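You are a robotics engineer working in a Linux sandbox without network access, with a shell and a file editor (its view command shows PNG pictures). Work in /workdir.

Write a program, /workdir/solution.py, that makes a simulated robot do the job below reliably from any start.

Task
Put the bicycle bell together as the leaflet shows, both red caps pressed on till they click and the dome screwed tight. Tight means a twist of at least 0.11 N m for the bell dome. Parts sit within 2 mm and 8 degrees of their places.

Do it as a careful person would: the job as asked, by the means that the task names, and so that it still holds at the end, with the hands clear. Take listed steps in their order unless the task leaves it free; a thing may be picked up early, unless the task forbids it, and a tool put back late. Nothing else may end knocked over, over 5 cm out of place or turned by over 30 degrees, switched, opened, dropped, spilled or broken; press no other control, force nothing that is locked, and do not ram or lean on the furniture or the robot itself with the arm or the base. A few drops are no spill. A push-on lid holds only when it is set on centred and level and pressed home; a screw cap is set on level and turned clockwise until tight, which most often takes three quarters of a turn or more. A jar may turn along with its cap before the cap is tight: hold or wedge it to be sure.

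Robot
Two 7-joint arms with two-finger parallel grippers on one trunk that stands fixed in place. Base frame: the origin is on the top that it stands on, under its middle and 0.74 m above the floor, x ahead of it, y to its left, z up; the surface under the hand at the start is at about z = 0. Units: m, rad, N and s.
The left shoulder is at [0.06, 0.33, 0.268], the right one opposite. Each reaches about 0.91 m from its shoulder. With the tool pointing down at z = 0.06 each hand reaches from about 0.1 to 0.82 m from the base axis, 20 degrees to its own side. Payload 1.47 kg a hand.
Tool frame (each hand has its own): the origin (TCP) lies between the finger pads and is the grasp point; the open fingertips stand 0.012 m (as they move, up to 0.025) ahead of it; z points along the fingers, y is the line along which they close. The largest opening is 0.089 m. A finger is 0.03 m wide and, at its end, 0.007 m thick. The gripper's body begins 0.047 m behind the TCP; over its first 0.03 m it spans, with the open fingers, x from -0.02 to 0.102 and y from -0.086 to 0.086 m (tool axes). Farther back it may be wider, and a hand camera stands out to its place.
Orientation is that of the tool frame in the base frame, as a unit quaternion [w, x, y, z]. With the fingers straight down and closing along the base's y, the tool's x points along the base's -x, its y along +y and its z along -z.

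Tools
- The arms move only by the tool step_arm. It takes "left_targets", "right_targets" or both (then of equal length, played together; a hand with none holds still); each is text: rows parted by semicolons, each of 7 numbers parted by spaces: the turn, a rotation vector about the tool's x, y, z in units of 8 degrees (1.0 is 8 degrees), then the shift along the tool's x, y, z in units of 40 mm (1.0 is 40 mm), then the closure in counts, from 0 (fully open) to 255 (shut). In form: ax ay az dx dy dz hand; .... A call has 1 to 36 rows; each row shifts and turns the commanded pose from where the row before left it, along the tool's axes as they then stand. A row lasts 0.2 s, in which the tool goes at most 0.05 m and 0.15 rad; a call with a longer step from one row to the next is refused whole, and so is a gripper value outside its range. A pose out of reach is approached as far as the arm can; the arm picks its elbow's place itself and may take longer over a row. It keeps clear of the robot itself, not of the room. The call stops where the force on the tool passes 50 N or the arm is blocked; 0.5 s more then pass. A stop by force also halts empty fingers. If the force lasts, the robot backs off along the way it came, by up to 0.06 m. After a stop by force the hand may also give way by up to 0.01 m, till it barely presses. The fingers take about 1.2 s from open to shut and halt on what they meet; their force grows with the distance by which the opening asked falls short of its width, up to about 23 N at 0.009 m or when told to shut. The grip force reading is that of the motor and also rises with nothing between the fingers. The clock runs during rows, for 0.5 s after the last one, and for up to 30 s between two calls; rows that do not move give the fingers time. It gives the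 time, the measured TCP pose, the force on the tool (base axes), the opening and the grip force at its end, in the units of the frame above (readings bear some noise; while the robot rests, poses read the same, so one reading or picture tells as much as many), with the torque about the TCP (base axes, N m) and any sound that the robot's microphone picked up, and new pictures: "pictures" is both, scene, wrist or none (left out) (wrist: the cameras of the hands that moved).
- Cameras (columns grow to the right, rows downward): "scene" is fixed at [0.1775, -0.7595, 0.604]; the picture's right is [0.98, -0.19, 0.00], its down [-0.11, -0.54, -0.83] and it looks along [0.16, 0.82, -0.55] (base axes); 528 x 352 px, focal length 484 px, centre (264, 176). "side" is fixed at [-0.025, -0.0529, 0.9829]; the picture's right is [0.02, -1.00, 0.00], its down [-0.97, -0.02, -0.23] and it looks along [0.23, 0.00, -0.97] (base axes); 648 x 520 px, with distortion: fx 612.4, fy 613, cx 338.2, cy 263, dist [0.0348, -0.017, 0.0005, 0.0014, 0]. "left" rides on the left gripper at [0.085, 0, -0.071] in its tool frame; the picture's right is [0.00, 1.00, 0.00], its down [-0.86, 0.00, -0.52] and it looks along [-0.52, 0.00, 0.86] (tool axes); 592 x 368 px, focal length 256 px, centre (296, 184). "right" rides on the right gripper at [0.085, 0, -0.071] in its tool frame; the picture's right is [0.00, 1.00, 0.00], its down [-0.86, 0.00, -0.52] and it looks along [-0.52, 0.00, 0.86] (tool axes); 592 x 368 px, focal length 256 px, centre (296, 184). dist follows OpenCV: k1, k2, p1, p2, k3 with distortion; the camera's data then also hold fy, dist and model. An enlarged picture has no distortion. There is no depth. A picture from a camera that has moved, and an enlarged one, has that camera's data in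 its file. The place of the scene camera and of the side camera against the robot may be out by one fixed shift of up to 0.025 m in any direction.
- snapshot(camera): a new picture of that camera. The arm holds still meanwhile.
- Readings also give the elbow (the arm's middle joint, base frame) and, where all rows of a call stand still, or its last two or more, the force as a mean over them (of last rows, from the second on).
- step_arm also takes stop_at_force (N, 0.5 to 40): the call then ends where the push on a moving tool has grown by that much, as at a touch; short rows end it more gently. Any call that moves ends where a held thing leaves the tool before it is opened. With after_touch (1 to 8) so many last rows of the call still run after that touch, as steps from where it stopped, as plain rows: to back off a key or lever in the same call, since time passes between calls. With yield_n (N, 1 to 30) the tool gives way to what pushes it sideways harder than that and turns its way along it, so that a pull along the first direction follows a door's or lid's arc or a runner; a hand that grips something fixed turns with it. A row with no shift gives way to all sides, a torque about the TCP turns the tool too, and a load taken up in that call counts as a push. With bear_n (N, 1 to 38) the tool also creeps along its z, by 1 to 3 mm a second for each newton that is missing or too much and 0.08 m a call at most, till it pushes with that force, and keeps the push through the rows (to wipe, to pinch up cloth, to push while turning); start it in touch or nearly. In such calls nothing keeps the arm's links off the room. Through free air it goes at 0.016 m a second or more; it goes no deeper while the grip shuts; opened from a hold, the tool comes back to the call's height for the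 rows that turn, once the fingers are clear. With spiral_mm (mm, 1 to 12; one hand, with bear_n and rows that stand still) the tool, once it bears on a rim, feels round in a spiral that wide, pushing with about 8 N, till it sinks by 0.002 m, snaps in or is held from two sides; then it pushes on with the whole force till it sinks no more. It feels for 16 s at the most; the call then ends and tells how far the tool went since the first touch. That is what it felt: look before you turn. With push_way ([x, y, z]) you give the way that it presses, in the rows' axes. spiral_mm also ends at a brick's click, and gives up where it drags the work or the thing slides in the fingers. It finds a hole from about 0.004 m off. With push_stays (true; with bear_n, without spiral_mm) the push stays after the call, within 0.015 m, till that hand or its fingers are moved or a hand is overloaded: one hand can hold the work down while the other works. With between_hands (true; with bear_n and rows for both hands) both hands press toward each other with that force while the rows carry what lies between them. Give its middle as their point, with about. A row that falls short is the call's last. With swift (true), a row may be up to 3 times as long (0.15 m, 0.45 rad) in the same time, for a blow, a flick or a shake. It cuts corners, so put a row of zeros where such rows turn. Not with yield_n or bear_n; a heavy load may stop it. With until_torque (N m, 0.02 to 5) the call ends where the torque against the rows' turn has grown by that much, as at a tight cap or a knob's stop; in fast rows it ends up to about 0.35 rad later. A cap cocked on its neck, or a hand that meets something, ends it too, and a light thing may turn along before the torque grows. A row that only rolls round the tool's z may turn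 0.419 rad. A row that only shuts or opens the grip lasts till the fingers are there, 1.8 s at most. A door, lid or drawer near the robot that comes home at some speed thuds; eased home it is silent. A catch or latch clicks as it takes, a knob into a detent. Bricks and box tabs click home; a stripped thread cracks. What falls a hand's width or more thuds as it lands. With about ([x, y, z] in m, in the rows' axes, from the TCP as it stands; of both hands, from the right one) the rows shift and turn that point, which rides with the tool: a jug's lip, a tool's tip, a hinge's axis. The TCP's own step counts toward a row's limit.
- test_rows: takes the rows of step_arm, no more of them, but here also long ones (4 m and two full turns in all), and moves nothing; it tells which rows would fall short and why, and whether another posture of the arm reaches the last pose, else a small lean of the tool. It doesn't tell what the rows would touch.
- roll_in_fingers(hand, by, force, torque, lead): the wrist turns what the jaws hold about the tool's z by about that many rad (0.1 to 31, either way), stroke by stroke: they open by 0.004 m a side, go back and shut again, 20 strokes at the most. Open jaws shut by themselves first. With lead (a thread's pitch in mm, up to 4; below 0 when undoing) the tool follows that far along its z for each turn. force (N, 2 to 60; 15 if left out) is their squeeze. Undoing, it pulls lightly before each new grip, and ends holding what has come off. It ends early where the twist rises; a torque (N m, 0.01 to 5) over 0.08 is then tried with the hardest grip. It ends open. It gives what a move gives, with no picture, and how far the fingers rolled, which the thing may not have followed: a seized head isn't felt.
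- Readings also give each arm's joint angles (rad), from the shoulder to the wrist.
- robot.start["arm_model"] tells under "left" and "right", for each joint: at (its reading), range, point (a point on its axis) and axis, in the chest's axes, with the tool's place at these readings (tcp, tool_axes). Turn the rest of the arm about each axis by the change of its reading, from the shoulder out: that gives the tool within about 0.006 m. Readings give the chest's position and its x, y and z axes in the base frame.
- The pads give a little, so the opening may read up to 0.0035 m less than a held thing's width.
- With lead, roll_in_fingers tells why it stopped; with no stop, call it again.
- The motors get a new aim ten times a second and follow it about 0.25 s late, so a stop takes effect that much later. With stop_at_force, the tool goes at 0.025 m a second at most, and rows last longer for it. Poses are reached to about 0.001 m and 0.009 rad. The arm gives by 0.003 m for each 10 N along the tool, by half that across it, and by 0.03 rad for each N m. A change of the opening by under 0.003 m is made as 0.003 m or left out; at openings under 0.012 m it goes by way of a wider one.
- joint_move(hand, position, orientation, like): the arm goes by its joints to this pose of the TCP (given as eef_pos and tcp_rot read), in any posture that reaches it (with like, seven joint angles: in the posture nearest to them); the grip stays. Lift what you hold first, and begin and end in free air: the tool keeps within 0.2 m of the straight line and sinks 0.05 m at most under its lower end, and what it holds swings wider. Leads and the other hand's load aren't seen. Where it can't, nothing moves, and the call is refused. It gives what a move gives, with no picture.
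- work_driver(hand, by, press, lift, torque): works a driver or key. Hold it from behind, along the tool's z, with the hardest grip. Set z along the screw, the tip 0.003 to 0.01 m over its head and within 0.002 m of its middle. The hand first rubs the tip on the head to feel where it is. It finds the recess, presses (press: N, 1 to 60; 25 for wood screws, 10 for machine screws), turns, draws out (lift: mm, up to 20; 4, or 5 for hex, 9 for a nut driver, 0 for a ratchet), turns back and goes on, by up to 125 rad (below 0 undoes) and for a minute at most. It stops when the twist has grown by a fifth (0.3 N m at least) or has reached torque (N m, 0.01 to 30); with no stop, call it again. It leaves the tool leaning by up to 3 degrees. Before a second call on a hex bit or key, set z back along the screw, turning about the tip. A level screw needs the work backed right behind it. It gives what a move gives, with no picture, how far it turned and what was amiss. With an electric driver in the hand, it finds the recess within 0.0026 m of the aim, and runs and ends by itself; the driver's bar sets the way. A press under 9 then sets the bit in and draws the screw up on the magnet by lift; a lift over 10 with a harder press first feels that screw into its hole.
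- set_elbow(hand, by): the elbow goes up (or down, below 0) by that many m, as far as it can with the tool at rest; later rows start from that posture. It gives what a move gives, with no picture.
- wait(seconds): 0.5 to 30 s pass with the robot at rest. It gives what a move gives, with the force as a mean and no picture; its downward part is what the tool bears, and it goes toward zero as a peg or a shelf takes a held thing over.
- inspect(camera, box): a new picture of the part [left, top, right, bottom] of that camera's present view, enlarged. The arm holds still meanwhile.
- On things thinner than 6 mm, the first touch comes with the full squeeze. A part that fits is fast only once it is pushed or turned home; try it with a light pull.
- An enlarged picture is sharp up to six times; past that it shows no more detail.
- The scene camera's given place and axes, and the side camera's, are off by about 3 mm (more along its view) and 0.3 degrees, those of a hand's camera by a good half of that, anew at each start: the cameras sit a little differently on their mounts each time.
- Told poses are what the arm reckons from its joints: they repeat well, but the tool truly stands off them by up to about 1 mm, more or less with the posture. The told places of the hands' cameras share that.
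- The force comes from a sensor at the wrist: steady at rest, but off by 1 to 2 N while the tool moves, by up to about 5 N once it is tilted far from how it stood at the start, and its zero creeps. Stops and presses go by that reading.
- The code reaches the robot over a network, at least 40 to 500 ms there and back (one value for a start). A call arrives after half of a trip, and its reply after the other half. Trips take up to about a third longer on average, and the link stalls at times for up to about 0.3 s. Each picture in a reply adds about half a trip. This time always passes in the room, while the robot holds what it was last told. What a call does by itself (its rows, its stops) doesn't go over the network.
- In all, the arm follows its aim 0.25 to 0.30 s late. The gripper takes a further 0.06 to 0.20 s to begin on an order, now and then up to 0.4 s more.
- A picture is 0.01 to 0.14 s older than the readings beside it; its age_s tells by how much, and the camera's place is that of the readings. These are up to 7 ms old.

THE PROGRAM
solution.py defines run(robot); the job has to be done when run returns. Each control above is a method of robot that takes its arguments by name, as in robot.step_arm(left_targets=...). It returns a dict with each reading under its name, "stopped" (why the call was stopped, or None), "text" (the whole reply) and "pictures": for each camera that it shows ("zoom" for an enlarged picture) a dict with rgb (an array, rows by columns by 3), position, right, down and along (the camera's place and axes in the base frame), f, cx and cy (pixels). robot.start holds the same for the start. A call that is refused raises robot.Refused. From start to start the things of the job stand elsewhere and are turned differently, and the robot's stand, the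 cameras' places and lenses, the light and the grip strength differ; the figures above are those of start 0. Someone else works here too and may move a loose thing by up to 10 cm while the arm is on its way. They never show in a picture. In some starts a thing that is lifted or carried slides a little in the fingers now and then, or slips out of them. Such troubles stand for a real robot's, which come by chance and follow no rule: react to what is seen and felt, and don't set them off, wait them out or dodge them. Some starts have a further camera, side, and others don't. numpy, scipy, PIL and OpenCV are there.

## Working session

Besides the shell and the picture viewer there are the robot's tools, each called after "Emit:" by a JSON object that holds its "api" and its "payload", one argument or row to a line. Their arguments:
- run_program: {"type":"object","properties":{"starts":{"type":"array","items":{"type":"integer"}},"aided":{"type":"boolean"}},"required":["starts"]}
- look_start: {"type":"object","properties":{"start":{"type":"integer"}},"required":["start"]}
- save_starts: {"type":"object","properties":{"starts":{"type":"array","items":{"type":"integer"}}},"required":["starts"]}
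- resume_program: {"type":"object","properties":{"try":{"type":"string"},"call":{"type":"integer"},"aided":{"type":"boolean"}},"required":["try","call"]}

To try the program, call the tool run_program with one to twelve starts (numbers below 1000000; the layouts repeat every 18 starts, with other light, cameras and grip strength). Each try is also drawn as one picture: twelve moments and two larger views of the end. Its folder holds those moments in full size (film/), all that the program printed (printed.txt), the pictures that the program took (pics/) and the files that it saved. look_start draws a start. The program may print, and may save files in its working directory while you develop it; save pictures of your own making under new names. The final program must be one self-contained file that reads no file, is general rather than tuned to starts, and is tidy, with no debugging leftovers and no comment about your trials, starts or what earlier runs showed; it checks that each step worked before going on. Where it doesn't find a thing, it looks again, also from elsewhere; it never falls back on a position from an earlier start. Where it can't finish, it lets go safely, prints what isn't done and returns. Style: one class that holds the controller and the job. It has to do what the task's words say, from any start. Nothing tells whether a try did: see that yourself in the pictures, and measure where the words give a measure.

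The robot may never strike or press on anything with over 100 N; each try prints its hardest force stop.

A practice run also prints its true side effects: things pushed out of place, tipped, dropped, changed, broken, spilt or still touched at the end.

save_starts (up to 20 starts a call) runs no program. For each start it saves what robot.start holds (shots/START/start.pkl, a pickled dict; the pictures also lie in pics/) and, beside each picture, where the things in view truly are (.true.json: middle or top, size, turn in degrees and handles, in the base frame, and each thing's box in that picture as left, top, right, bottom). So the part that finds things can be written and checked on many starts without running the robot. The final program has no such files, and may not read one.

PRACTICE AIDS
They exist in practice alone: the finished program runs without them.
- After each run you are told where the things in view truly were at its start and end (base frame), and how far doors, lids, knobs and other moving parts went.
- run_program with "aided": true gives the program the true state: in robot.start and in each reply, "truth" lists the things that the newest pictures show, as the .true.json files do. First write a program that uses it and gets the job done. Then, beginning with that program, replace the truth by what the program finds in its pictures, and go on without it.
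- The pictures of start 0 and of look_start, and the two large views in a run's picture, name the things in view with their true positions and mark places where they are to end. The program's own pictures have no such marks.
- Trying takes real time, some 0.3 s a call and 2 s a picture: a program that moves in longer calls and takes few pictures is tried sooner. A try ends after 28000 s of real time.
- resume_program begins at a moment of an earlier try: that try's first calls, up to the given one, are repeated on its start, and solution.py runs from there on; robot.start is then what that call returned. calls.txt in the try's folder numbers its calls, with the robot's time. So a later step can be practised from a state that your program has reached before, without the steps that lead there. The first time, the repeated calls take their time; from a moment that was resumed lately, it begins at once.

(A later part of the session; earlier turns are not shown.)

```bash
cd /workdir && cmp solution.py dev/clean_v6.py && echo same && wc -l solution.py && ls runs | tail -14 && cat runs/054_start913/printed.txt && wc -l runs/054_start913/calls.txt && ls runs/054_start913 runs/054_start913/film && ls runs/054_start913/pics | wc -l
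```

```text
same
1627 solution.py
053_start609
053_start610
054_start901
054_start902
054_start903
054_start904
054_start905
054_start906
054_start907
054_start908
054_start910
054_start913
054_start914
054_start917
Hitch: the gear has slipped out of the fingers.
Hitch: the dome is no longer where it was.
Hitch: the dome does not get tight.
Hitch: the dome has slipped out of the fingers.
Hitch: the dome does not come free.
Hitch: the dome does not show in the fingers.
Hitch: the dome does not show in the fingers.
Stopped: the dome is not to be seen where a hand can get at it.
Not done: dome.
639 runs/054_start913/calls.txt
runs/054_start913:
calls.txt
film
film.png
pics
printed.txt
solution.py

runs/054_start913/film:
00_0s.png
01_38s.png
02_85s.png
03_159s.png
04_233s.png
05_324s.png
06_506s.png
07_702s.png
08_878s.png
09_1052s.png
10_1303s.png
11_1449s.png
454
```

View /workdir/runs/054_start913/film.png

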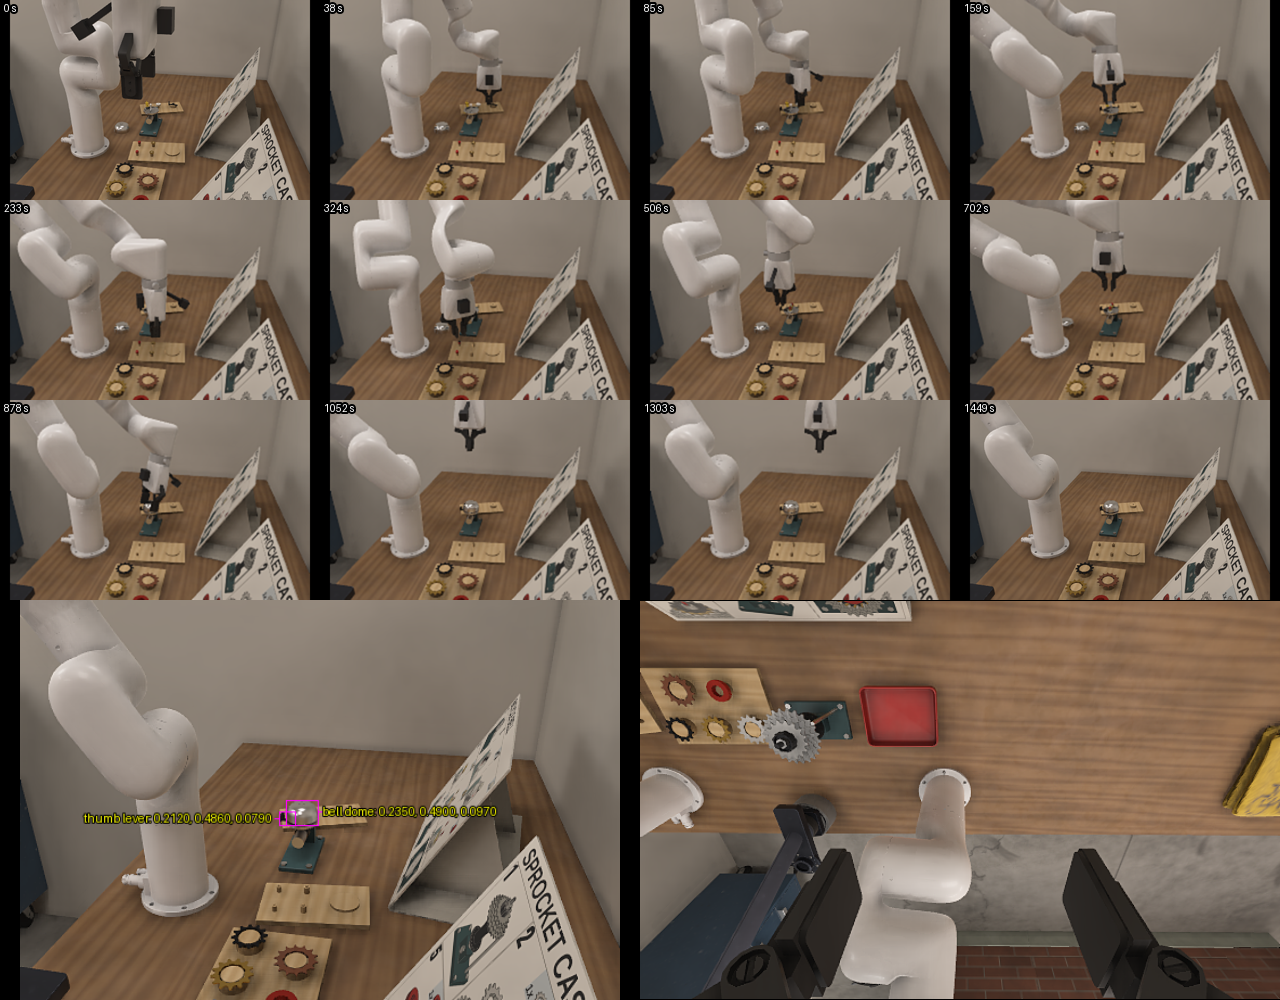

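```bash
cd /workdir && wc -l src/*.py && cat src/e_job.py
```

```text
  251 src/a_geo.py
  163 src/b_vis.py
   86 src/b_wsee.py
   71 src/b_xkin.py
  347 src/c_arm.py
  185 src/d_find.py
  520 src/e_job.py
 1623 total
    # ------------------------------------------------------------------------------ picking

    @staticmethod
    def grips(name, seat):
        """Ways to hold a part that leave the fingers room at its seat, each with a cost."""
        kind = KINDS[name]
        inward = -1 if seat[1, 3] > 0 else 1
        for side in (1, -1):
            lean = -side * inward
            styles = [(7 * lean * (name not in ("rotor", "lever", "dome")), 0)]
            if name != "lever":
                senses = (lean, -lean) if name == "dome" else (lean,)
                styles += [(11 * sense, pitch * sense) for pitch in (15, 30) for sense in senses]
            facing = 90 * side + {"gear": 18, "dome": -75}.get(name, 0)
            for offset, pitch in styles:
                tips = hand_pose((-18.3 * (name == "lever"), 0, kind.tips + abs(pitch) / 15), facing, pitch)
                yield abs(pitch) / 8, tips @ shift(offset, 0, -tip_reach(kind.width))

    def work_effort(self, hand, goal, wrist):
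        """The effort of working at a pose and above it."""
        return self.effort(hand, goal, wrist) + 0.3 * min(10, self.effort(hand, shift(z=90) @ goal, wrist))

    def postures(self, hand, goal):
        return [(self.work_effort(hand, goal, wrist), wrist) for wrist in WRISTS]

    def pin_of(self, where):
        """The pin of its board on which a part sits, or None if it lies loose."""
        return next((pin for pin in self.pins if np.hypot(*where[:2, 3] - pin[:2]) < 4 and tilt_of(where) < 10), None)

    def floor(self, name, where):
        """The height that the fingertips must keep above when they take this part."""
        return 0 if self.pin_of(where) else lowest(where, SKINS[name]) + 0.5

    def crowding(self, take, opening, where, least=1):
        """The cost of taking a part at this pose for the lack of room round the hand."""
        gap = min(self.clearance(lifted(take, lift), opening, self.pin_of(where)) for lift in (0, 20, 45))
        return max(0, 20 - gap) / 5 + max(0, 3 - gap) if gap >= least else np.inf

    def plans(self, name, where, seat):
        """The ways to take a part from `where` straight to its seat."""
        kind, floor, plans = KINDS[name], self.floor(name, where), []
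        for awkward, grip in self.grips(name, seat):
            placing = self.known["stand"][0] @ seat @ grip
            at_seat = {(hand, wrist): self.work_effort(hand, placing, wrist) for hand in HANDS for wrist in WRISTS}
            for turn in range(0, 360, kind.period or 24):
                short = max(0, floor - lowest(where @ spin(turn) @ grip, hand_cloud(kind.width)))
                take = where @ spin(turn) @ shift(z=short) @ grip
                if tilt_of(where) > 60 or short > 3.7 or abs(take[2, 1]) > 0.4:
                    continue
                handicap = awkward + short / 2 + 8 * abs(take[2, 1]) + self.crowding(take, kind.opening, where)
                plans += [Plan(cost + handicap + self.work_effort(hand, take, wrist), hand, wrist,
                               shift(z=short) @ grip, kind.width, kind.opening, turn, True)
                          for (hand, wrist), cost in at_seat.items() if cost < 12 and handicap < np.inf]
        return [plan for plan in plans if plan.cost < 30]

    def holds(self, name, where, facing, lean):
        """The poses, facing and leaning so, in which the fingers can close on a part as it lies,
        each with the width there and a cost for contacts that are askew or near the pads' edges."""
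        points = carry(where, SKINS[name])
        low, high = points.min(0), points.max(0)
        corner = 14 * abs(np.sin(np.radians(lean)))
        for offset in range(-28, 29, 4):
            tips = hand_pose((low + high) / 2, facing, lean)
            tips[:3, 3] += offset * spin(facing)[:3, 0]
            tips[2, 3] = max(low[2] + 0.6, high[2] - 22) + corner
            x, y, z = carry(inverse(tips), points).T
            bite = np.minimum(14.7 - np.abs(x), -0.5 - z)
            if bite.max() < 1:
                continue
            left, right = y[bite > 1].min(), y[bite > 1].max()
            bulge = max(left - y[bite > -2.5].min(), y[bite > -2.5].max() - right)
            if bulge < 0.8 and right - left > 3:
                sides = [(np.abs(y - side) < 0.5) & (bite > 1) for side in (left, right)]
                skew = cdist(*(np.column_stack([x, z])[side] for side in sides)).min() / (right - left)
                cost = 20 * skew + 10 * bulge + 14 / min(bite[side].max() for side in sides)
                if skew < 1.2:
                    yield cost, tips @ shift(0, (left + right) / 2, -tip_reach(right - left)), round(right - left)

    def free_spots(self, hand):
        """Places on bare table within a hand's reach, each with a cost for being hemmed in or far from the bell."""
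        bare = np.unique(np.round(self.bare / 21), axis=0) * 21
        costs = 8 * (1 - (cdist(bare, bare) < 100).sum(1) / 70) + np.abs(bare[:, 0] - 310) / 40
        costs += np.abs(bare[:, 1] - self.known["stand"][0][1, 3]) / 150
        near = np.linalg.norm(bare - self.arms[hand]["point"][0, :2], axis=1) < 620
        spots = []
        for cost, *spot in sorted(zip(costs[near], *bare[near].T)):
            if 190 < spot[0] < 420 and len(spots) < 12 and all(np.linalg.norm(spot - other) > 70 for _, other in spots):
                spots.append((cost, np.array(spot)))
        return spots

    def releases(self, hand, wrist):
        """The poses in which a hand can let go over bare table, each with its cost and its lean."""
        releases = []
        for (cost, spot), facing, lean in product(self.free_spots(hand), range(0, 360, 45), RELEASE_LEANS):
            goal = hand_pose((*spot, max(20, lean - 42)), facing, lean) @ shift(z=-25)
            forearm = carry(goal, [(0, 0, -80), (0, 0, -160), (0, 0, -250)])
            if np.all(cdist(forearm[forearm[:, 2] < 140, :2], self.bare).min(1) < 30) and self.clearance(goal, 30) > 20:
                releases.append(((cost + self.work_effort(hand, goal, wrist)) / 2, lean, goal))
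        return [release for release in releases if release[0] < 10]

    @staticmethod
    def landings(name, grip, width):
        """For each lean, the cost of the part's tilt and fall when it is let go so, and the TCP's height for that."""
        landings = {}
        for lean in RELEASE_LEANS:
            tool = hand_pose((0, 0, 0), 0, lean)
            part, hand = lowest(tool @ inverse(grip), SKINS[name]), lowest(tool, hand_cloud(width)) - 1.5
            tilt, fall = tilt_of(tool @ inverse(grip)), max(0, part - hand)
            toppling = 12 * (tilt + fall / 2 > KINDS[name].topple) + np.clip(tilt - 60, 0, 80) / 2.5
            landings[lean] = max(15, tilt) / 8 + fall / 2.5 + toppling, -min(part, hand)
        return landings

    def relays(self, name, where):
        """The ways to take a part that cannot go straight to its seat and to set it down better."""
        plans, releases = [], cache(self.releases)
        for facing, lean in product(range(0, 360, 12), (-40, -30, -15, 0, 15, 30, 45)):
            effort = cache(lambda hand, wrist: self.work_effort(hand, take, wrist))
            for handicap, take, width in self.holds(name, where, facing, lean):
                grip, opening = inverse(where) @ take, width + 9
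                handicap += 10 + 8 * (tilt_of(where) < 10) + self.crowding(take, opening, where)
                landings = self.landings(name, grip, width)
                for hand, wrist in product(HANDS, WRISTS):
                    if handicap < np.inf and effort(hand, wrist) < 12 and releases(hand, wrist):
                        release = min(cost + landings[slant][0] for cost, slant, _ in releases(hand, wrist))
                        plans.append(Plan(handicap + effort(hand, wrist) + release, hand, wrist, grip, width, opening))
        return plans

    def drags(self, name, where):
        """The ways to set a corner of the shut fingers on top of a part that lies hemmed in."""
        points, plans = carry(where, SKINS[name]), []
        top = points[points[:, 2] > points[:, 2].max() - 1]
        for facing, lean in product(range(0, 360, 15), (-40, -25, 25, 45)):
            nearest = top[np.argmin(lean * top @ spin(facing)[:3, 0])]
            take = hand_pose((top.mean(0) + nearest) / 2, facing, lean) @ shift(15 * np.sign(lean), 0, -tip_reach(0))
            handicap = self.crowding(take, 0, where, -1) + self.crowding(lifted(take, 36), 24, where, -1)
            plans += [Plan(handicap + self.work_effort(hand, take, wrist), hand, wrist, inverse(where) @ take, 0, 24)
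                      for hand, wrist in product(HANDS, WRISTS) if handicap < np.inf]
        return [plan for plan in plans if plan.cost < 40]

    @staticmethod
    def style(plan):
        return plan.hand, round(plan.width / 4), round(tilt_of(plan.grip) / 10), plan.direct

    def measure(self, name, views, guess):
        """A part's pose from two views, and how well they show it."""
        kind, loose = KINDS[name], not self.pin_of(guess)
        slack = (5, 5, 2, *[4 if loose else 0.3] * 2, 10 if kind.period else 0.1)
        views = [crisp(view) for view in views] if name == "dome" else views
        where, share = cross_sight(views, kind.shape, [guess], 8, slack)
        return sight(views[1], kind.shape, [guess], 8, slack) if loose and share < 0.5 else (where, share)

    def check_hold(self):
        """Looks where the held part now sits in the fingers."""
        name, kind = self.held.name, KINDS[self.held.name]
        if self.width() < self.held.plan.width / 2:
            self.held, self.last_seen = None, self.tool()[:3, 3]
            if self.width() > 2:
                self.move(width=kind.opening)
            raise Hitch(f"the {name} is not in the fingers")
        if not self.held.plan.direct:
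            return
        view = self.look(carry(self.tool() @ self.held.where, (0, 0, 15 * (name == "dome"))), 2 * kind.patch[1] + 12)
        view = crisp(view) if name == "dome" else view
        guess = view["tool"] @ self.held.where
        turns = (0, -6, 6) if name == "gear" else (0,)
        spare = 4 if kind.period else 0.1
        fits = [fit([view], kind.shape, guess @ spin(turn), (0.4, 0.4, 0.4, 2, 2, spare)) for turn in turns]
        where, share = max(fits, key=lambda result: result[1])
        if share < 0.6 or np.linalg.norm((where - guess)[:3, 3]) > 1:
            tilts = [guess @ spin(turn) @ pose(turn=guess[:3, :3].T @ view["tool"][:3, 1] * tilt)
                     for turn in turns for tilt in (0, -8, 8, -16, 16)]
            starts = search(view, kind.shape, tilts, 8) + [shift(z=-sag) @ tilt for tilt in tilts for sag in (3, 6, 9)]
            fits += [fit([view], kind.shape, start, (3, 3, 3, 5, 5, spare)) for start in starts]
            where, share = max(fits, key=lambda result: result[1] - 0.03 * np.hypot(*(result[0] - guess)[:2, 3]))
        else:
            where = slide(view, where, guess, where[:3, 3] - view["camera"][:3, 3])
        if share < 0.4:
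            raise Hitch(f"the {name} does not show in the fingers")
        self.held = self.held._replace(where=inverse(view["tool"]) @ where)

    def approach(self, name, where, seat):
        """Brings an open hand over the part by the easiest plan that the arm can follow."""
        plans = self.plans(name, where, seat)
        if not plans or self.setbacks:
            plans += self.relays(name, where)
        if (not plans or self.letdowns_at(where[:3, 3]) > 1) and lowest(where, SKINS[name]) < BOARD_TOP + 3:
            plans = self.drags(name, where) or plans
        centre = carry(where, (0, 0, 15 * (name == "dome")))
        for _ in range(min(len(plans), 16)):
            plan = min(plans, key=lambda other: other.cost + 0.3 * (other.hand != self.hand)
                       + self.setbacks[other.hand, other.wrist] + self.setbacks[self.style(other)])
            self.use(plan.hand)
            sights = self.hover(where @ spin(plan.turn) @ plan.grip, plan.wrist, 36,
                                centre, 2 * KINDS[name].patch[1] + 14, plan.opening)
            if sights:
                return plan, *sights
            plans = [other for other in plans if other is not plan]
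            self.setbacks[plan.hand, plan.wrist] += 0.7
        raise Hitch(f"no hand can get at the {name}")

    def drag(self, take):
        """Bears lightly on a part with shut fingers and draws it toward where there is most room."""
        def openness(way):
            low = shift(z=3 - lowest(take, hand_cloud(0))) @ take
            return sum(min(1, self.clearance(shift(*way * far) @ low, 0) / far) for far in (8, 20, 45))

        way = max((spin(angle)[:3, 0] for angle in range(0, 360, 20)), key=openness)
        self.move(width=0)
        if self.move(lifted(take, 15), pace=10):
            self.move(lifted(take, -5), pace=1.5, stop_at_force=4)
        if self.tool()[2, 3] > take[2, 3] + 6:
            raise Hitch("the fingers cannot get down to the part")
        start = shift(z=-2.5) @ self.aim[self.hand]
        self.move(start, rest=1)
        self.move(shift(*45 * way) @ start, pace=3, stop_at_force=12)
        self.move(lifted(self.aim[self.hand], 40), pace=10)

    def pick(self, name, seat):
        """Takes a part of this kind, if it can in a grip with which it goes onto the seat.
        One that it cannot take at all it draws out into the open."""
        guess = self.known[name].pop(0)
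        self.last_seen = guess[:3, 3]
        plan, views, way_back = self.approach(name, guess, seat)
        where, share = self.measure(name, views, guess)
        self.setbacks[self.style(plan)] += 1.5
        if share < (0.5 if plan.direct else 0.42):
            raise Hitch(f"the {name} is no longer where it was")
        if tilt_of(where) < 5:
            where = shift(*where[:3, 3]) @ spin(yaw_of(where))
        where = self.settle(name, views[1], where) @ spin(plan.turn)
        take = where @ plan.grip
        if not plan.width:
            return self.drag(take)
        low = int(lowest(take, hand_cloud(plan.width)) < self.floor(name, where) + 1)
        aside = shift(*where[:3, 0] * -1.7 * (name == "lever" and plan.direct))
        if not (self.move(aside @ lifted(take, 32 if name == "dome" else 20), pace=10)
                and self.move(aside @ lifted(take, -3 * low), pace=3 - 1.5 * low, rest=low, stop_at_force=5)):
            if np.linalg.norm((self.tool() - aside @ take)[:3, 3]) > 3:
                self.setbacks[plan.hand, plan.wrist] += 1
                if not self.state["stopped"]:
                    self.known[name].insert(0, where)
                raise Hitch(f"the fingers cannot get round the {name}")
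            self.move(lifted(self.aim[self.hand], tip_reach(plan.width) - tip_reach(plan.opening) - 0.5))
        self.move(inverse(aside) @ self.aim[self.hand], width=0)
        self.move(rest=4)
        self.held = Held(name, inverse(self.tool()) @ where, plan)
        if not self.move(lifted(take, 20), pace=3, stop_at_force=25):
            self.held = None
            self.move(width=plan.opening)
            raise Hitch(f"the {name} does not come free")
        self.check_hold()
        self.move(*way_back[1:], pace=20)

    def landing_sites(self):
        """Poses for letting go of the held part, first those that leave it upright and easy to take to its seat."""
        name, where, plan = self.held
        kind, landings = KINDS[name], self.landings(name, inverse(where), plan.width)

        @cache
        def onward(x, y, turn):
            upright = shift(x, y, -lowest(np.eye(4), SKINS[name])) @ spin(turn)
            return min((plan.cost for plan in self.plans(name, upright, STEPS[len(self.fitted)][1])), default=30)

        sites = [(cost + landings[lean][0], shift(z=landings[lean][1] - goal[2, 3]) @ goal)
                 for cost, lean, goal in self.releases(self.hand, self.wrist())]
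        sites = sorted(sites, key=lambda site: site[0])[:30]
        for index, (cost, goal) in enumerate(sites):
            x, y = np.round((goal @ where)[:2, 3] / 70) * 70
            turn = round(yaw_of(goal @ where) / 15) * 15 if kind.period > 90 else 0
            sites[index] = cost + onward(x, y, turn) / (3 if tilt_of(goal @ where) < kind.topple else 12), goal
        return [goal for _, goal in sorted(sites, key=lambda site: site[0])[:15]]

    def set_down(self):
        """Lowers the held part onto bare table, as nearly upright as the hand can turn it, and lets go."""
        _, where, plan = self.held
        self.rise(self.aim[self.hand][2, 3] + 35 * (self.aim[self.hand][2, 3] < 140))
        for goal in self.landing_sites():
            above = shift(z=20) @ goal
            if self.swing(goal, self.wrist()) and self.in_reach(above, goal) and self.move(above, pace=20):
                break
        else:
            goal = shift(z=-self.aim[self.hand][2, 3]) @ self.aim[self.hand]
        self.move(goal, pace=1.5, rest=2, stop_at_force=4)
        self.last_seen = (self.tool() @ where)[:3, 3]
        self.held = None
        self.move(width=min(OPEN, plan.width + 30))
        self.move(shift(z=60) @ self.aim[self.hand], pace=10)

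    # ------------------------------------------------------------------------------ placing

    def hover_any(self, goal, lift, width=None):
        """Hovers over a pose at the bell and returns both views. Only an empty hand may roll its wrist over."""
        stand = self.known["stand"][0]
        options = sorted((cost + (wrist != self.wrist()), wrist) for cost, wrist in self.postures(self.hand, goal))
        for wrist in [self.wrist()] if self.held else [wrist for cost, wrist in options if cost < np.inf]:
            sights = self.hover(goal, wrist, lift, carry(stand, (0, 0, 8)), 80, width)
            if sights:
                return sights[0]
        self.setbacks[self.hand, self.wrist()] += 3
        raise Hitch("the hand cannot get to the bell")

    def locate_stand(self, views):
        """Measures the stand anew, as the working hand sees it in its present posture."""
        views = [{**view, "screens": view["screens"] + self.assembly()[1:]} for view in views]
        before = self.known["stand"][0]
        stand, share = cross_sight(views, STAND, [before], 5, (3, 3, 3, 0.1, 0.1, 1))
        if share > 0.5:
            stand = slide(views[1], stand, (stand + before) / 2, (0, 0, 1))
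            self.known["stand"] = [shift(*stand[:3, 3]) @ spin(yaw_of(stand))]

    def measure_turn(self, name, view):
        """Notes how far the lever or the rotor stands turned from its seat."""
        shape, seat = KINDS[name].shape, self.known["stand"][0] @ dict(STEPS)[name]
        view = {**view, "screens": view["screens"] + [pair for pair in self.assembly() if pair[0] is not shape]}
        guesses = [seat @ spin(turn) for turn in range(-42, 43, 6)]
        where, share = sight(view, shape, guesses, 1, (0.5, 0.5, 0.5, 2, 2, 5))
        if share < 0.5:
            raise Hitch(f"the {name} does not show on the bell")
        self.turns[name] = yaw_of(inverse(seat) @ where)

    def hold_for(self, place):
        """The hand's pose that brings the held part to this place."""
        goal = place @ inverse(self.held.where)
        if self.held.name in ("lever", "rotor"):
            return goal
        return place @ spin(wrap(yaw_of(self.aim[self.hand]) - yaw_of(goal))) @ inverse(self.held.where)

    def insert(self, place):
        """Lowers the held part onto its pin; where it lands on top of that, it tries again close by."""
        entry = KINDS[self.held.name].entry
        nearby = sorted(product(np.arange(-2, 3) * 0.9, repeat=2), key=lambda xy: np.hypot(xy[0], 1.6 * xy[1]))
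        for offset in nearby:
            goal = shift(*(spin(yaw_of(self.tool()))[:3, :2] @ offset)) @ self.hold_for(place)
            if self.move(shift(z=entry + 3) @ goal, pace=8, stop_at_force=8):
                self.move(shift(z=-0.5) @ goal, pace=1, rest=2, stop_at_force=7)
            self.check_hold()
            where = self.tool() @ self.held.where
            if where[2, 3] - place[2, 3] < min(3.5, 0.7 * entry) and tilt_of(where) < 7:
                return
            self.move(shift(z=3) @ self.aim[self.hand])
        raise Hitch(f"the {self.held.name} does not go on")

    def upright_grip(self, name, seat):
        """The upright grip on a fitted part that suits the working hand best."""
        grips = [grip for cost, grip in self.grips(name, seat) if cost == 0]
        return min(grips, key=lambda grip: min(self.postures(self.hand, self.known["stand"][0] @ seat @ grip)))

    def clicked(self):
        return "snap" in self.sounds or "click" in self.sounds

    def press_cap(self, seat):
        """Presses on top of a cap with shut fingers, keeping them from wandering; tells whether it has clicked."""
        push = shift(z=-KINDS["cap"].tips) @ self.upright_grip("cap", seat)
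        if not self.clicked():
            views = self.hover_any(self.on_stand("cap", seat) @ push, 25, 0)
            self.locate_stand(views)
            self.measure_turn("rotor", views[0])
            start = self.on_stand("cap", seat) @ push
            radial = np.cross(start[:3, 1], (0, 0, 1))
            self.move(shift(z=3) @ start, pace=8, stop_at_force=8)
            self.move(start, pace=1, rest=2)
            while not self.clicked() and self.force()[2] < PRESS and start[2, 3] - self.aim[self.hand][2, 3] < 22:
                drift = (inverse(start) @ self.tool())[1, 3]
                ease = 0.15 * (self.force() @ radial) * radial - 0.7 * drift * start[:3, 1]
                if not self.move(shift(*ease[:2], -1.5) @ self.aim[self.hand], pace=0.75, rest=2):
                    break
            self.move(start, shift(z=6) @ start, pace=1.5)
        return self.clicked()

    def screw_dome(self, place):
        """Turns the dome down its thread in quarter turns, with the fingers clear of the lever;
        tells whether it got tight. One that binds within two turns sits cocked, and is turned back."""
        kind = KINDS["dome"]
        first = yaw_of(place) + 43 + 180 * (abs(wrap(yaw_of(self.tool()) - yaw_of(place))) > 90)
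        centre = (self.tool() @ self.held.where)[:3, 3]
        grip, sweep, idle, snug = shift(*-centre) @ self.aim[self.hand], 45, self.twist(), False

        def hand_at(turn):
            return shift(*centre) @ spin(-turn) @ grip

        for stroke in range(1, 28):
            if not snug:
                snug = not self.move(*map(hand_at, np.arange(7.5, sweep + 1, 7.5)), until_torque=0.07)
            if snug and stroke < 9:
                self.move(hand_at(0))
                return False
            turn = wrap(yaw_of(grip) - yaw_of(self.aim[self.hand]))
            while turn < sweep - 1:
                turn += 1.5
                self.move(hand_at(turn), rest=2)
                if self.twist() - idle >= TIGHT:
                    return True
            snug = self.twist() - idle > 0.05
            centre = np.r_[centre[:2] + 0.1 * self.force()[:2], place[2, 3] - min(THREAD, 0.2 * stroke)]
            grip, sweep = hand_pose((0, 0, kind.tips + tip_reach(kind.width)), first), 90
            self.held = None
            self.move(width=kind.opening - 2)
            self.move(hand_at(0))
            idle = self.twist()
            self.move(width=0)
        return False

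    @staticmethod
    def is_at(where, place):
        return np.linalg.norm((where - place)[:3, 3]) < 3 and tilt_of(where) < 12

    def seated(self, name, seat):
        """Whether a part is seen at its seat, from where the hand is or else from a little farther off."""
        kind, place = KINDS[name], self.on_stand(name, seat) @ shift(z=-THREAD * (name == "dome"))
        for _ in range(3):
            view = self.look(carry(place, (0, 0, 15 * (name == "dome"))), 2 * kind.patch[1] + 20)
            view = crisp(view) if name == "dome" else {**view, "screens": view["screens"] + self.assembly()[1:]}
            guesses = [place @ spin(turn) for turn in (range(-24, 25, 6) if kind.period else (0,))]
            where, share = sight(view, kind.shape, guesses, 4, (1, 1, 1, 3, 3, 10 if kind.period else 0.1))
            if share > 0.55 and self.is_at(where, place):
                return True
            self.move(shift(z=20) @ self.aim[self.hand] @ shift(x=-20), rest=1)
        return False

    def let_go(self, name, lift=0):
        """Opens the fingers round a part, after a lift that gives them room, and draws them up clear of it."""
        self.held, self.last_seen = None, self.tool()[:3, 3]
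        self.move(shift(z=lift) @ self.aim[self.hand], rest=1)
        self.move(width=KINDS[name].opening)
        self.move(shift(z=KINDS[name].entry + 22) @ self.aim[self.hand], pace=8, rest=1)

    def place(self, name, seat):
        """Brings the held part onto its seat, fastens it if it is to be fastened, and lets go."""
        views = self.hover_any(self.known["stand"][0] @ seat @ inverse(self.held.where), KINDS[name].entry + 22)
        self.check_hold()
        for view in views:
            view["screens"].append((KINDS[name].shape, view["tool"] @ self.held.where))
        self.locate_stand(views)
        if name in ("ring", "cap"):
            self.measure_turn("rotor", views[0])
        self.insert(self.on_stand(name, seat))
        tight = name == "dome" and self.screw_dome(self.on_stand(name, seat))
        self.let_go(name, {"lever": 3.5, "dome": 0}.get(name, 1))
        if name == "dome" and not tight:
            raise Hitch("the dome does not get tight")
        if not self.seated(name, seat):
            raise (DeadEnd if tight else Hitch)(f"the {name} does not sit on its seat")

    def straighten(self, name, handle, seat, tolerance):
        """Tells whether the lever or the rotor stands straight; if it does not, turns it back by a handle."""
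        pivot, grip = dict(STEPS)[name], shift(z=3.5 * (name == "lever")) @ self.upright_grip(handle, seat)
        views = self.hover_any(self.known["stand"][0] @ seat @ grip, 30, KINDS[handle].opening)
        self.locate_stand(views)
        self.measure_turn(name, views[0])
        stand, turn = self.known["stand"][0], self.turns[name]
        if abs(turn) < tolerance:
            return True
        way = [stand @ pivot @ spin(angle) @ inverse(pivot) @ seat @ grip for angle in np.linspace(turn, 0, 4)]
        self.move(shift(z=15) @ way[0], pace=10)
        if self.move(way[0], pace=2, stop_at_force=6):
            self.move(width=0)
            self.move(*way[1:], pace=1, rest=2)
        self.let_go(handle)
        return False

    # ------------------------------------------------------------------------------ the whole job

    def fit_part(self, name, seat):
        """Takes a part to its seat and tells whether it is there. A lost part is first looked for,
        and one that lies awkwardly is only set down better, as is a dome that lies loose on the bell."""
        if len(self.known[name]) < [other for other, _ in STEPS[len(self.fitted):]].count(name):
            if name != "dome" and self.is_over_bell(self.tool()):
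                self.rise(self.known["stand"][0][2, 3] + 70)
                if self.seated(name, seat):
                    return True
            self.find(name, self.last_seen)
            if name != "dome" and self.is_at(self.known[name][0], self.on_stand(name, seat)):
                del self.known[name][0]
                return True
        in_the_way = name == "dome" and self.is_over_bell(self.known[name][0])
        if name == "dome" and not in_the_way:
            for part, handle, place in (("rotor", *self.fitted[-1]), ("lever", *STEPS[0])):
                if not any(self.persist(4, self.straighten, part, handle, place, tolerance) for tolerance in (3.5, 7)):
                    raise DeadEnd(f"the {part} does not stand straight on the bell")
        self.pick(name, seat)
        if in_the_way or not (self.held and self.held.plan.direct):
            return False
        self.place(name, seat)
        return True

    def persist(self, times, step, *arguments):
        """Repeats a step until it tells that it has worked, and ends each attempt with an empty hand."""
        for _ in range(times):
            try:
                if step(*arguments):
                    return True
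            except Hitch as hitch:
                print(f"Hitch: {hitch}.")
                self.letdowns.append(self.last_seen[:2])
            with suppress(Hitch):
                if self.held:
                    self.set_down()
        return False

    def run(self):
        undone = [name for name, _ in STEPS]
        try:
            for self.hand in ("right", "left"):
                self.rise(400)
                self.park()
                self.table += table_ends(self.look())
            self.survey()
            for name, seat in STEPS:
                self.setbacks, self.letdowns = Counter(), []
                self.sounds, self.last_seen = "", self.known["stand"][0][:3, 3]
                if not self.persist(20, self.fit_part, name, seat):
                    raise DeadEnd(f"the {name} could not be fitted")
                self.fitted.append((name, seat))
                if name == "cap" and not self.persist(4, self.press_cap, seat):
                    raise DeadEnd("the cap does not click")
                undone.remove(name)
        except (Hitch, DeadEnd) as reason:
            print(f"Stopped: {reason}.")
        self.park()
        print(f"Not done: {', '.join(undone)}." if undone else "The bell is put together.")
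```

```bash
cd /workdir && awk '{print}' runs/054_start913/calls.txt | cut -c1-150 | sed -n 1,3p; grep -n until_torque runs/054_start913/calls.txt | cut -c1-60 | head; cat dev/dbg0.py; cat dev/mk2.sh; cat dev/tr.sh
```

```text
1 1.0 s step_arm
2 4.0 s joint_move
3 4.1 s snapshot

# ======================= development only
import re, pickle, os, sys, traceback, time
np.set_printoptions(precision=2, suppress=True, linewidth=200)
LOG = []; DEPTH = [0]; BOT = [None]; _out = open('trace.txt', 'w')
def P(*a): print(*a, file=_out, flush=True)
def vec(T): return np.r_[T[:3, 3], turn_of(T)]
def _name(shape):
    return next((k for k, v in KINDS.items() if v.shape is shape), 'fingers' if shape is None else 'other')
def _wrapfit(f, multi):
    def g(views, shape, *a, **k):
        DEPTH[0] += 1
        try: r = f(views, shape, *a, **k)
        finally: DEPTH[0] -= 1
        if DEPTH[0] == 0:
            vs = views if multi else [views]
            guess = a[0] if f.__name__ == 'fit' else a[0][0]
            P(f'   {f.__name__} {_name(shape)} v{[v["id"] for v in vs]} at', r[0][:3, 3], 'yaw %.1f tilt %.1f q %.2f' % (yaw_of(r[0]), tilt_of(r[0]), r[1]), 'd', vec(inverse(guess) @ r[0]))
            for v in vs:
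                LOG[v['id']]['fits'].append((_name(shape), r[0], r[1], np.float32(trace(v, v.get('shape', shape), r[0])[1]), [(_name(s), T) for s, T in v['screens']]))
        return r
    return g
fit = _wrapfit(fit, True); sight = _wrapfit(sight, False); cross_sight = _wrapfit(cross_sight, True)
class Dbg(BellAssembly):
    def look(self, at=None, size=None):
        v = super().look(at, size); v['id'] = len(LOG)
        LOG.append({**{k: v[k] for k in ('rgb', 'f', 'centre', 'camera', 'tool')}, 'w': self.width(), 'hand': self.hand, 'mount': self.mount[self.hand], 'fits': [], 'name': sys._getframe(1).f_code.co_name})
        return v
    def _say(self, what, goal, ok):
        h = self.hand; s = self.state
        t = s['text']; snd = ' '.join(l for l in t.split('\n') if not any(l.startswith(p) for p in ('time_s', 'left_', 'right_', 'chest', 'head')) and l.strip())
        P(f"{s['time_s']:.0f} {what} {h[0]}", goal[:3, 3].round(1), '%.0f' % yaw_of(goal), 'err', (inverse(goal) @ self.tool())[:3, 3].round(1), 'F', (self.force() @ goal[:3, :3]).round(1), 'Tz %.2f w %.1f' % (s[h + '_torque'][2], self.width()),
          *([np.degrees(s[h + '_joint angles']).round().astype(int)] if what == 'swing' or not ok else []), '' if ok else 'FAIL', re.sub(r'(left|right) joints allow.*?\]|stops so far: \d+, the hardest at \d+ N$', '', snd.strip()).replace('the force on the tool changed by as much as was asked', 'touch').replace("; the commanded pose now lies on the row's line, as far along as the tool got", '')[:500])
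    def move(self, *goals, **k):
        if getattr(self, 'pending', None) is not None and self.held and self.held.plan.direct and not getattr(self, 'watch', None) and k.get('pace') == 20:
            self.pending -= 1
            if self.pending < 0:
                self.pending = None; self.drops -= 1; self.force_drag = RNG.random() < FORCE_DRAG; path = self.path(goals, 20); path = path[1:1 + int(RNG.integers(1, len(path)))]
                self.move(*path, pace=21)
                if RNG.random() < BACK and self.wrist() == 0:
                    g = hand_pose((RNG.uniform(-15, 30), SIDE[self.hand] * RNG.uniform(95, 150), 70), SIDE[self.hand] * 20)
                    if self.swing(g) and self.in_reach(g): self.move(g, pace=21)
                name, self.held, self.last_seen = self.held.name, None, self.tool()[:3, 3]
                self.move(width=self.width() + 8); P('DROPPED', name, self.tool()[:3, 3].round()); raise Hitch('test drop')
        if getattr(self, 'watch', None) and not goals and 'width' in k:
            n, w = self.watch; T = self.tool() @ w; P('RELEASE', n, T[:3, 3].round(), 'lean', round(180 - tilt_of(self.tool())), 'tilt', round(tilt_of(T)), 'fall', round(lowest(T, SKINS[n])))
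        g = goals[-1] if goals else self.aim[self.hand]
        ok = super().move(*goals, **k); self._say('spiral' if 'spiral_mm' in k else 'move', g, ok); return ok
    def joint_move(self, *route):
        t = self.state['time_s']; WHY[0] = 'own'; ok = super().joint_move(*route); goal = arm_chain(self.arms[self.hand], route[-1])[0]
        if t != self.state['time_s']: self._say('swing', goal, ok)
        if not ok: P('   refused', self.hand, goal[:3, 3].round(), round(yaw_of(goal)), route[-1].round(), len(route), WHY[0])
        return ok
    def call(self, control, **a):
        r = super().call(control, **a)
        if 'heard' in r['text'] and control not in ('step_arm', 'joint_move'): P('   HEARD in', control, [l for l in r['text'].splitlines() if 'heard' in l])
        return r
    def in_reach(self, *goals):
        ok = super().in_reach(*goals)
        if not ok: P('   no reach', self.hand, self.wrist(), goals[-1][:3, 3].round(), round(yaw_of(goals[-1])))
        return ok
    def plans(self, name, *a):
        t = time.process_time(); r = super().plans(name, *a)
        if self.held: return r
        P('   plans', len(r), '%.1fs' % (time.process_time() - t), [(round(float(p.cost), 1), p.hand[0], p.wrist, p.turn, round(tilt_of(p.grip)) - 180) for p in sorted(r, key=lambda p: p.cost)[:3]]); return r
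    def approach(self, name, where, seat):
        import copy
        LOG[-1]['state'] = copy.deepcopy({'args': (name, where, seat), **{k: getattr(self, k) for k in ('known', 'table', 'paper', 'bare', 'pins', 'boards', 'fitted', 'hand', 'setbacks')}})
        for k in ('pins', 'boards'): LOG[-1]['state'][k] = [tuple(p) for p in LOG[-1]['state'][k]]
        return super().approach(name, where, seat)
    def relays(self, name, where):
        t = time.process_time(); r = super().relays(name, where)
        P('   relays', len(r), '%.1fs' % (time.process_time() - t), [(round(float(p.cost), 1), p.hand[0], p.wrist, p.width, 'lean', round(180 - tilt_of(where @ p.grip))) for p in sorted(r, key=lambda p: p.cost)[:2]]); return r
    def letdowns_at(self, place):
        if sys._getframe(1).f_code.co_name == 'approach' and getattr(self, 'force_drag', 0):
            self.force_drag = 0; return 2
        return super().letdowns_at(place)
    def seated(self, name, seat):
        r = super().seated(name, seat); P('SEATED', name, float(r)); return r
    def measure_turn(self, name, view):
        super().measure_turn(name, view)
        P('TURN', sys._getframe(1).f_code.co_name, name, round(self.turns[name], 1))
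    def drag(self, take):
        P('DRAG', take[:3, 3].round()); return super().drag(take)
    def examine(self, name, patch):
        DEPTH[0] += 1; n = len(LOG); place = patch.place
        try: r = super().examine(name, patch)
        finally: DEPTH[0] -= 1
        P('   EXAMINE', name, place.round(), f'v{n}-{len(LOG) - 1}', *(['none'] if r is None else [r[:3, 3], 'yaw %.0f tilt %.0f low %.1f' % (yaw_of(r), tilt_of(r), lowest(r, SKINS[name]))]))
        if r is not None:
            for d in LOG[n:]:
                v = {**d, 'screens': [], 'soft': cv2.GaussianBlur(np.sqrt(np.float32(d['rgb']) + 4), (0, 0), 1)}
                d['fits'].append((name, r, 0, np.float32(trace(v, KINDS[name].shape, r)[1]), []))
        return r
    def set_down(self):
        n, w, p = self.held
        P('== SETDOWN', n, 'w', p.width); self.watch = (n, w)
        try: return super().set_down()
        finally: self.watch = None
    def persist(self, times, step, *a):
        if step.__name__ != 'fit_part': return super().persist(times, step, *a)
        self.drops = DROP.get(a[0], 0) * (not any(n == a[0] for n, _ in self.fitted))
        if not self.drops: return super().persist(times, step, *a)
        ok = super().persist(8 + 4 * self.drops, step, *a)
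        if a[0] == LAST and ok: raise DeadEnd('test over')
        return ok
    def pick(self, name, *a):
        self.pending = int(RNG.random() < NEAR) if self.drops > 0 else None
        P('== pick', name); return super().pick(name, *a)
    def place(self, name, *a):
        P('== place', name, vec(self.held.where)); return super().place(name, *a)
WHY = ['']
class Proxy:
    def __init__(self, r): self._r = r
    def __getattr__(self, k): return getattr(self._r, k)
    def joint_move(self, **k):
        try: return self._r.joint_move(**k)
        except self._r.Refused as e:
            WHY[0] = str(e)[:150]; raise
DROP = {}; LAST = ''; NEAR = 0.2; FORCE_DRAG = 0.0; BACK = 0.0
def run(robot):
    global RNG
    RNG = np.random.default_rng(int(np.asarray(robot.start['pictures']['left']['rgb']).sum()))
    try:
        Dbg(Proxy(robot)).run()
    except Exception:
        P(traceback.format_exc()); print(traceback.format_exc().splitlines()[-1])
    pickle.dump(LOG, open('log.pkl', 'wb'))
_print = print
def print(*a, **k):
    if 'file' in k or not str(a[0]).startswith('Hitch'): _print(*a, **k)
    else: P('HITCH', a[0][7:-1])
#!/bin/bash
cd /workdir; cat src/[a-y]_*.py "$@" > solution.py
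#!/bin/bash
# tr.sh RUN START PATTERN NTH COUNT
f=/workdir/runs/$1_start$2/trace.txt
n=$(grep -n -- "$3" $f | sed -n "$4p" | cut -d: -f1); tail -n +$n $f | grep -v -E "^   sight" | sed -E 's/ *hardest press of base, trunk or arm so far: [0-9]+ N//; s/stops so far: [0-9]+(, the hardest at [0-9]+ N)?//; s/ +/ /g; s/\[ /[/g; s/Tz \S+ //' | grep -v -E "${6:-zzzz}" | cut -c1-200 | head -$5
```

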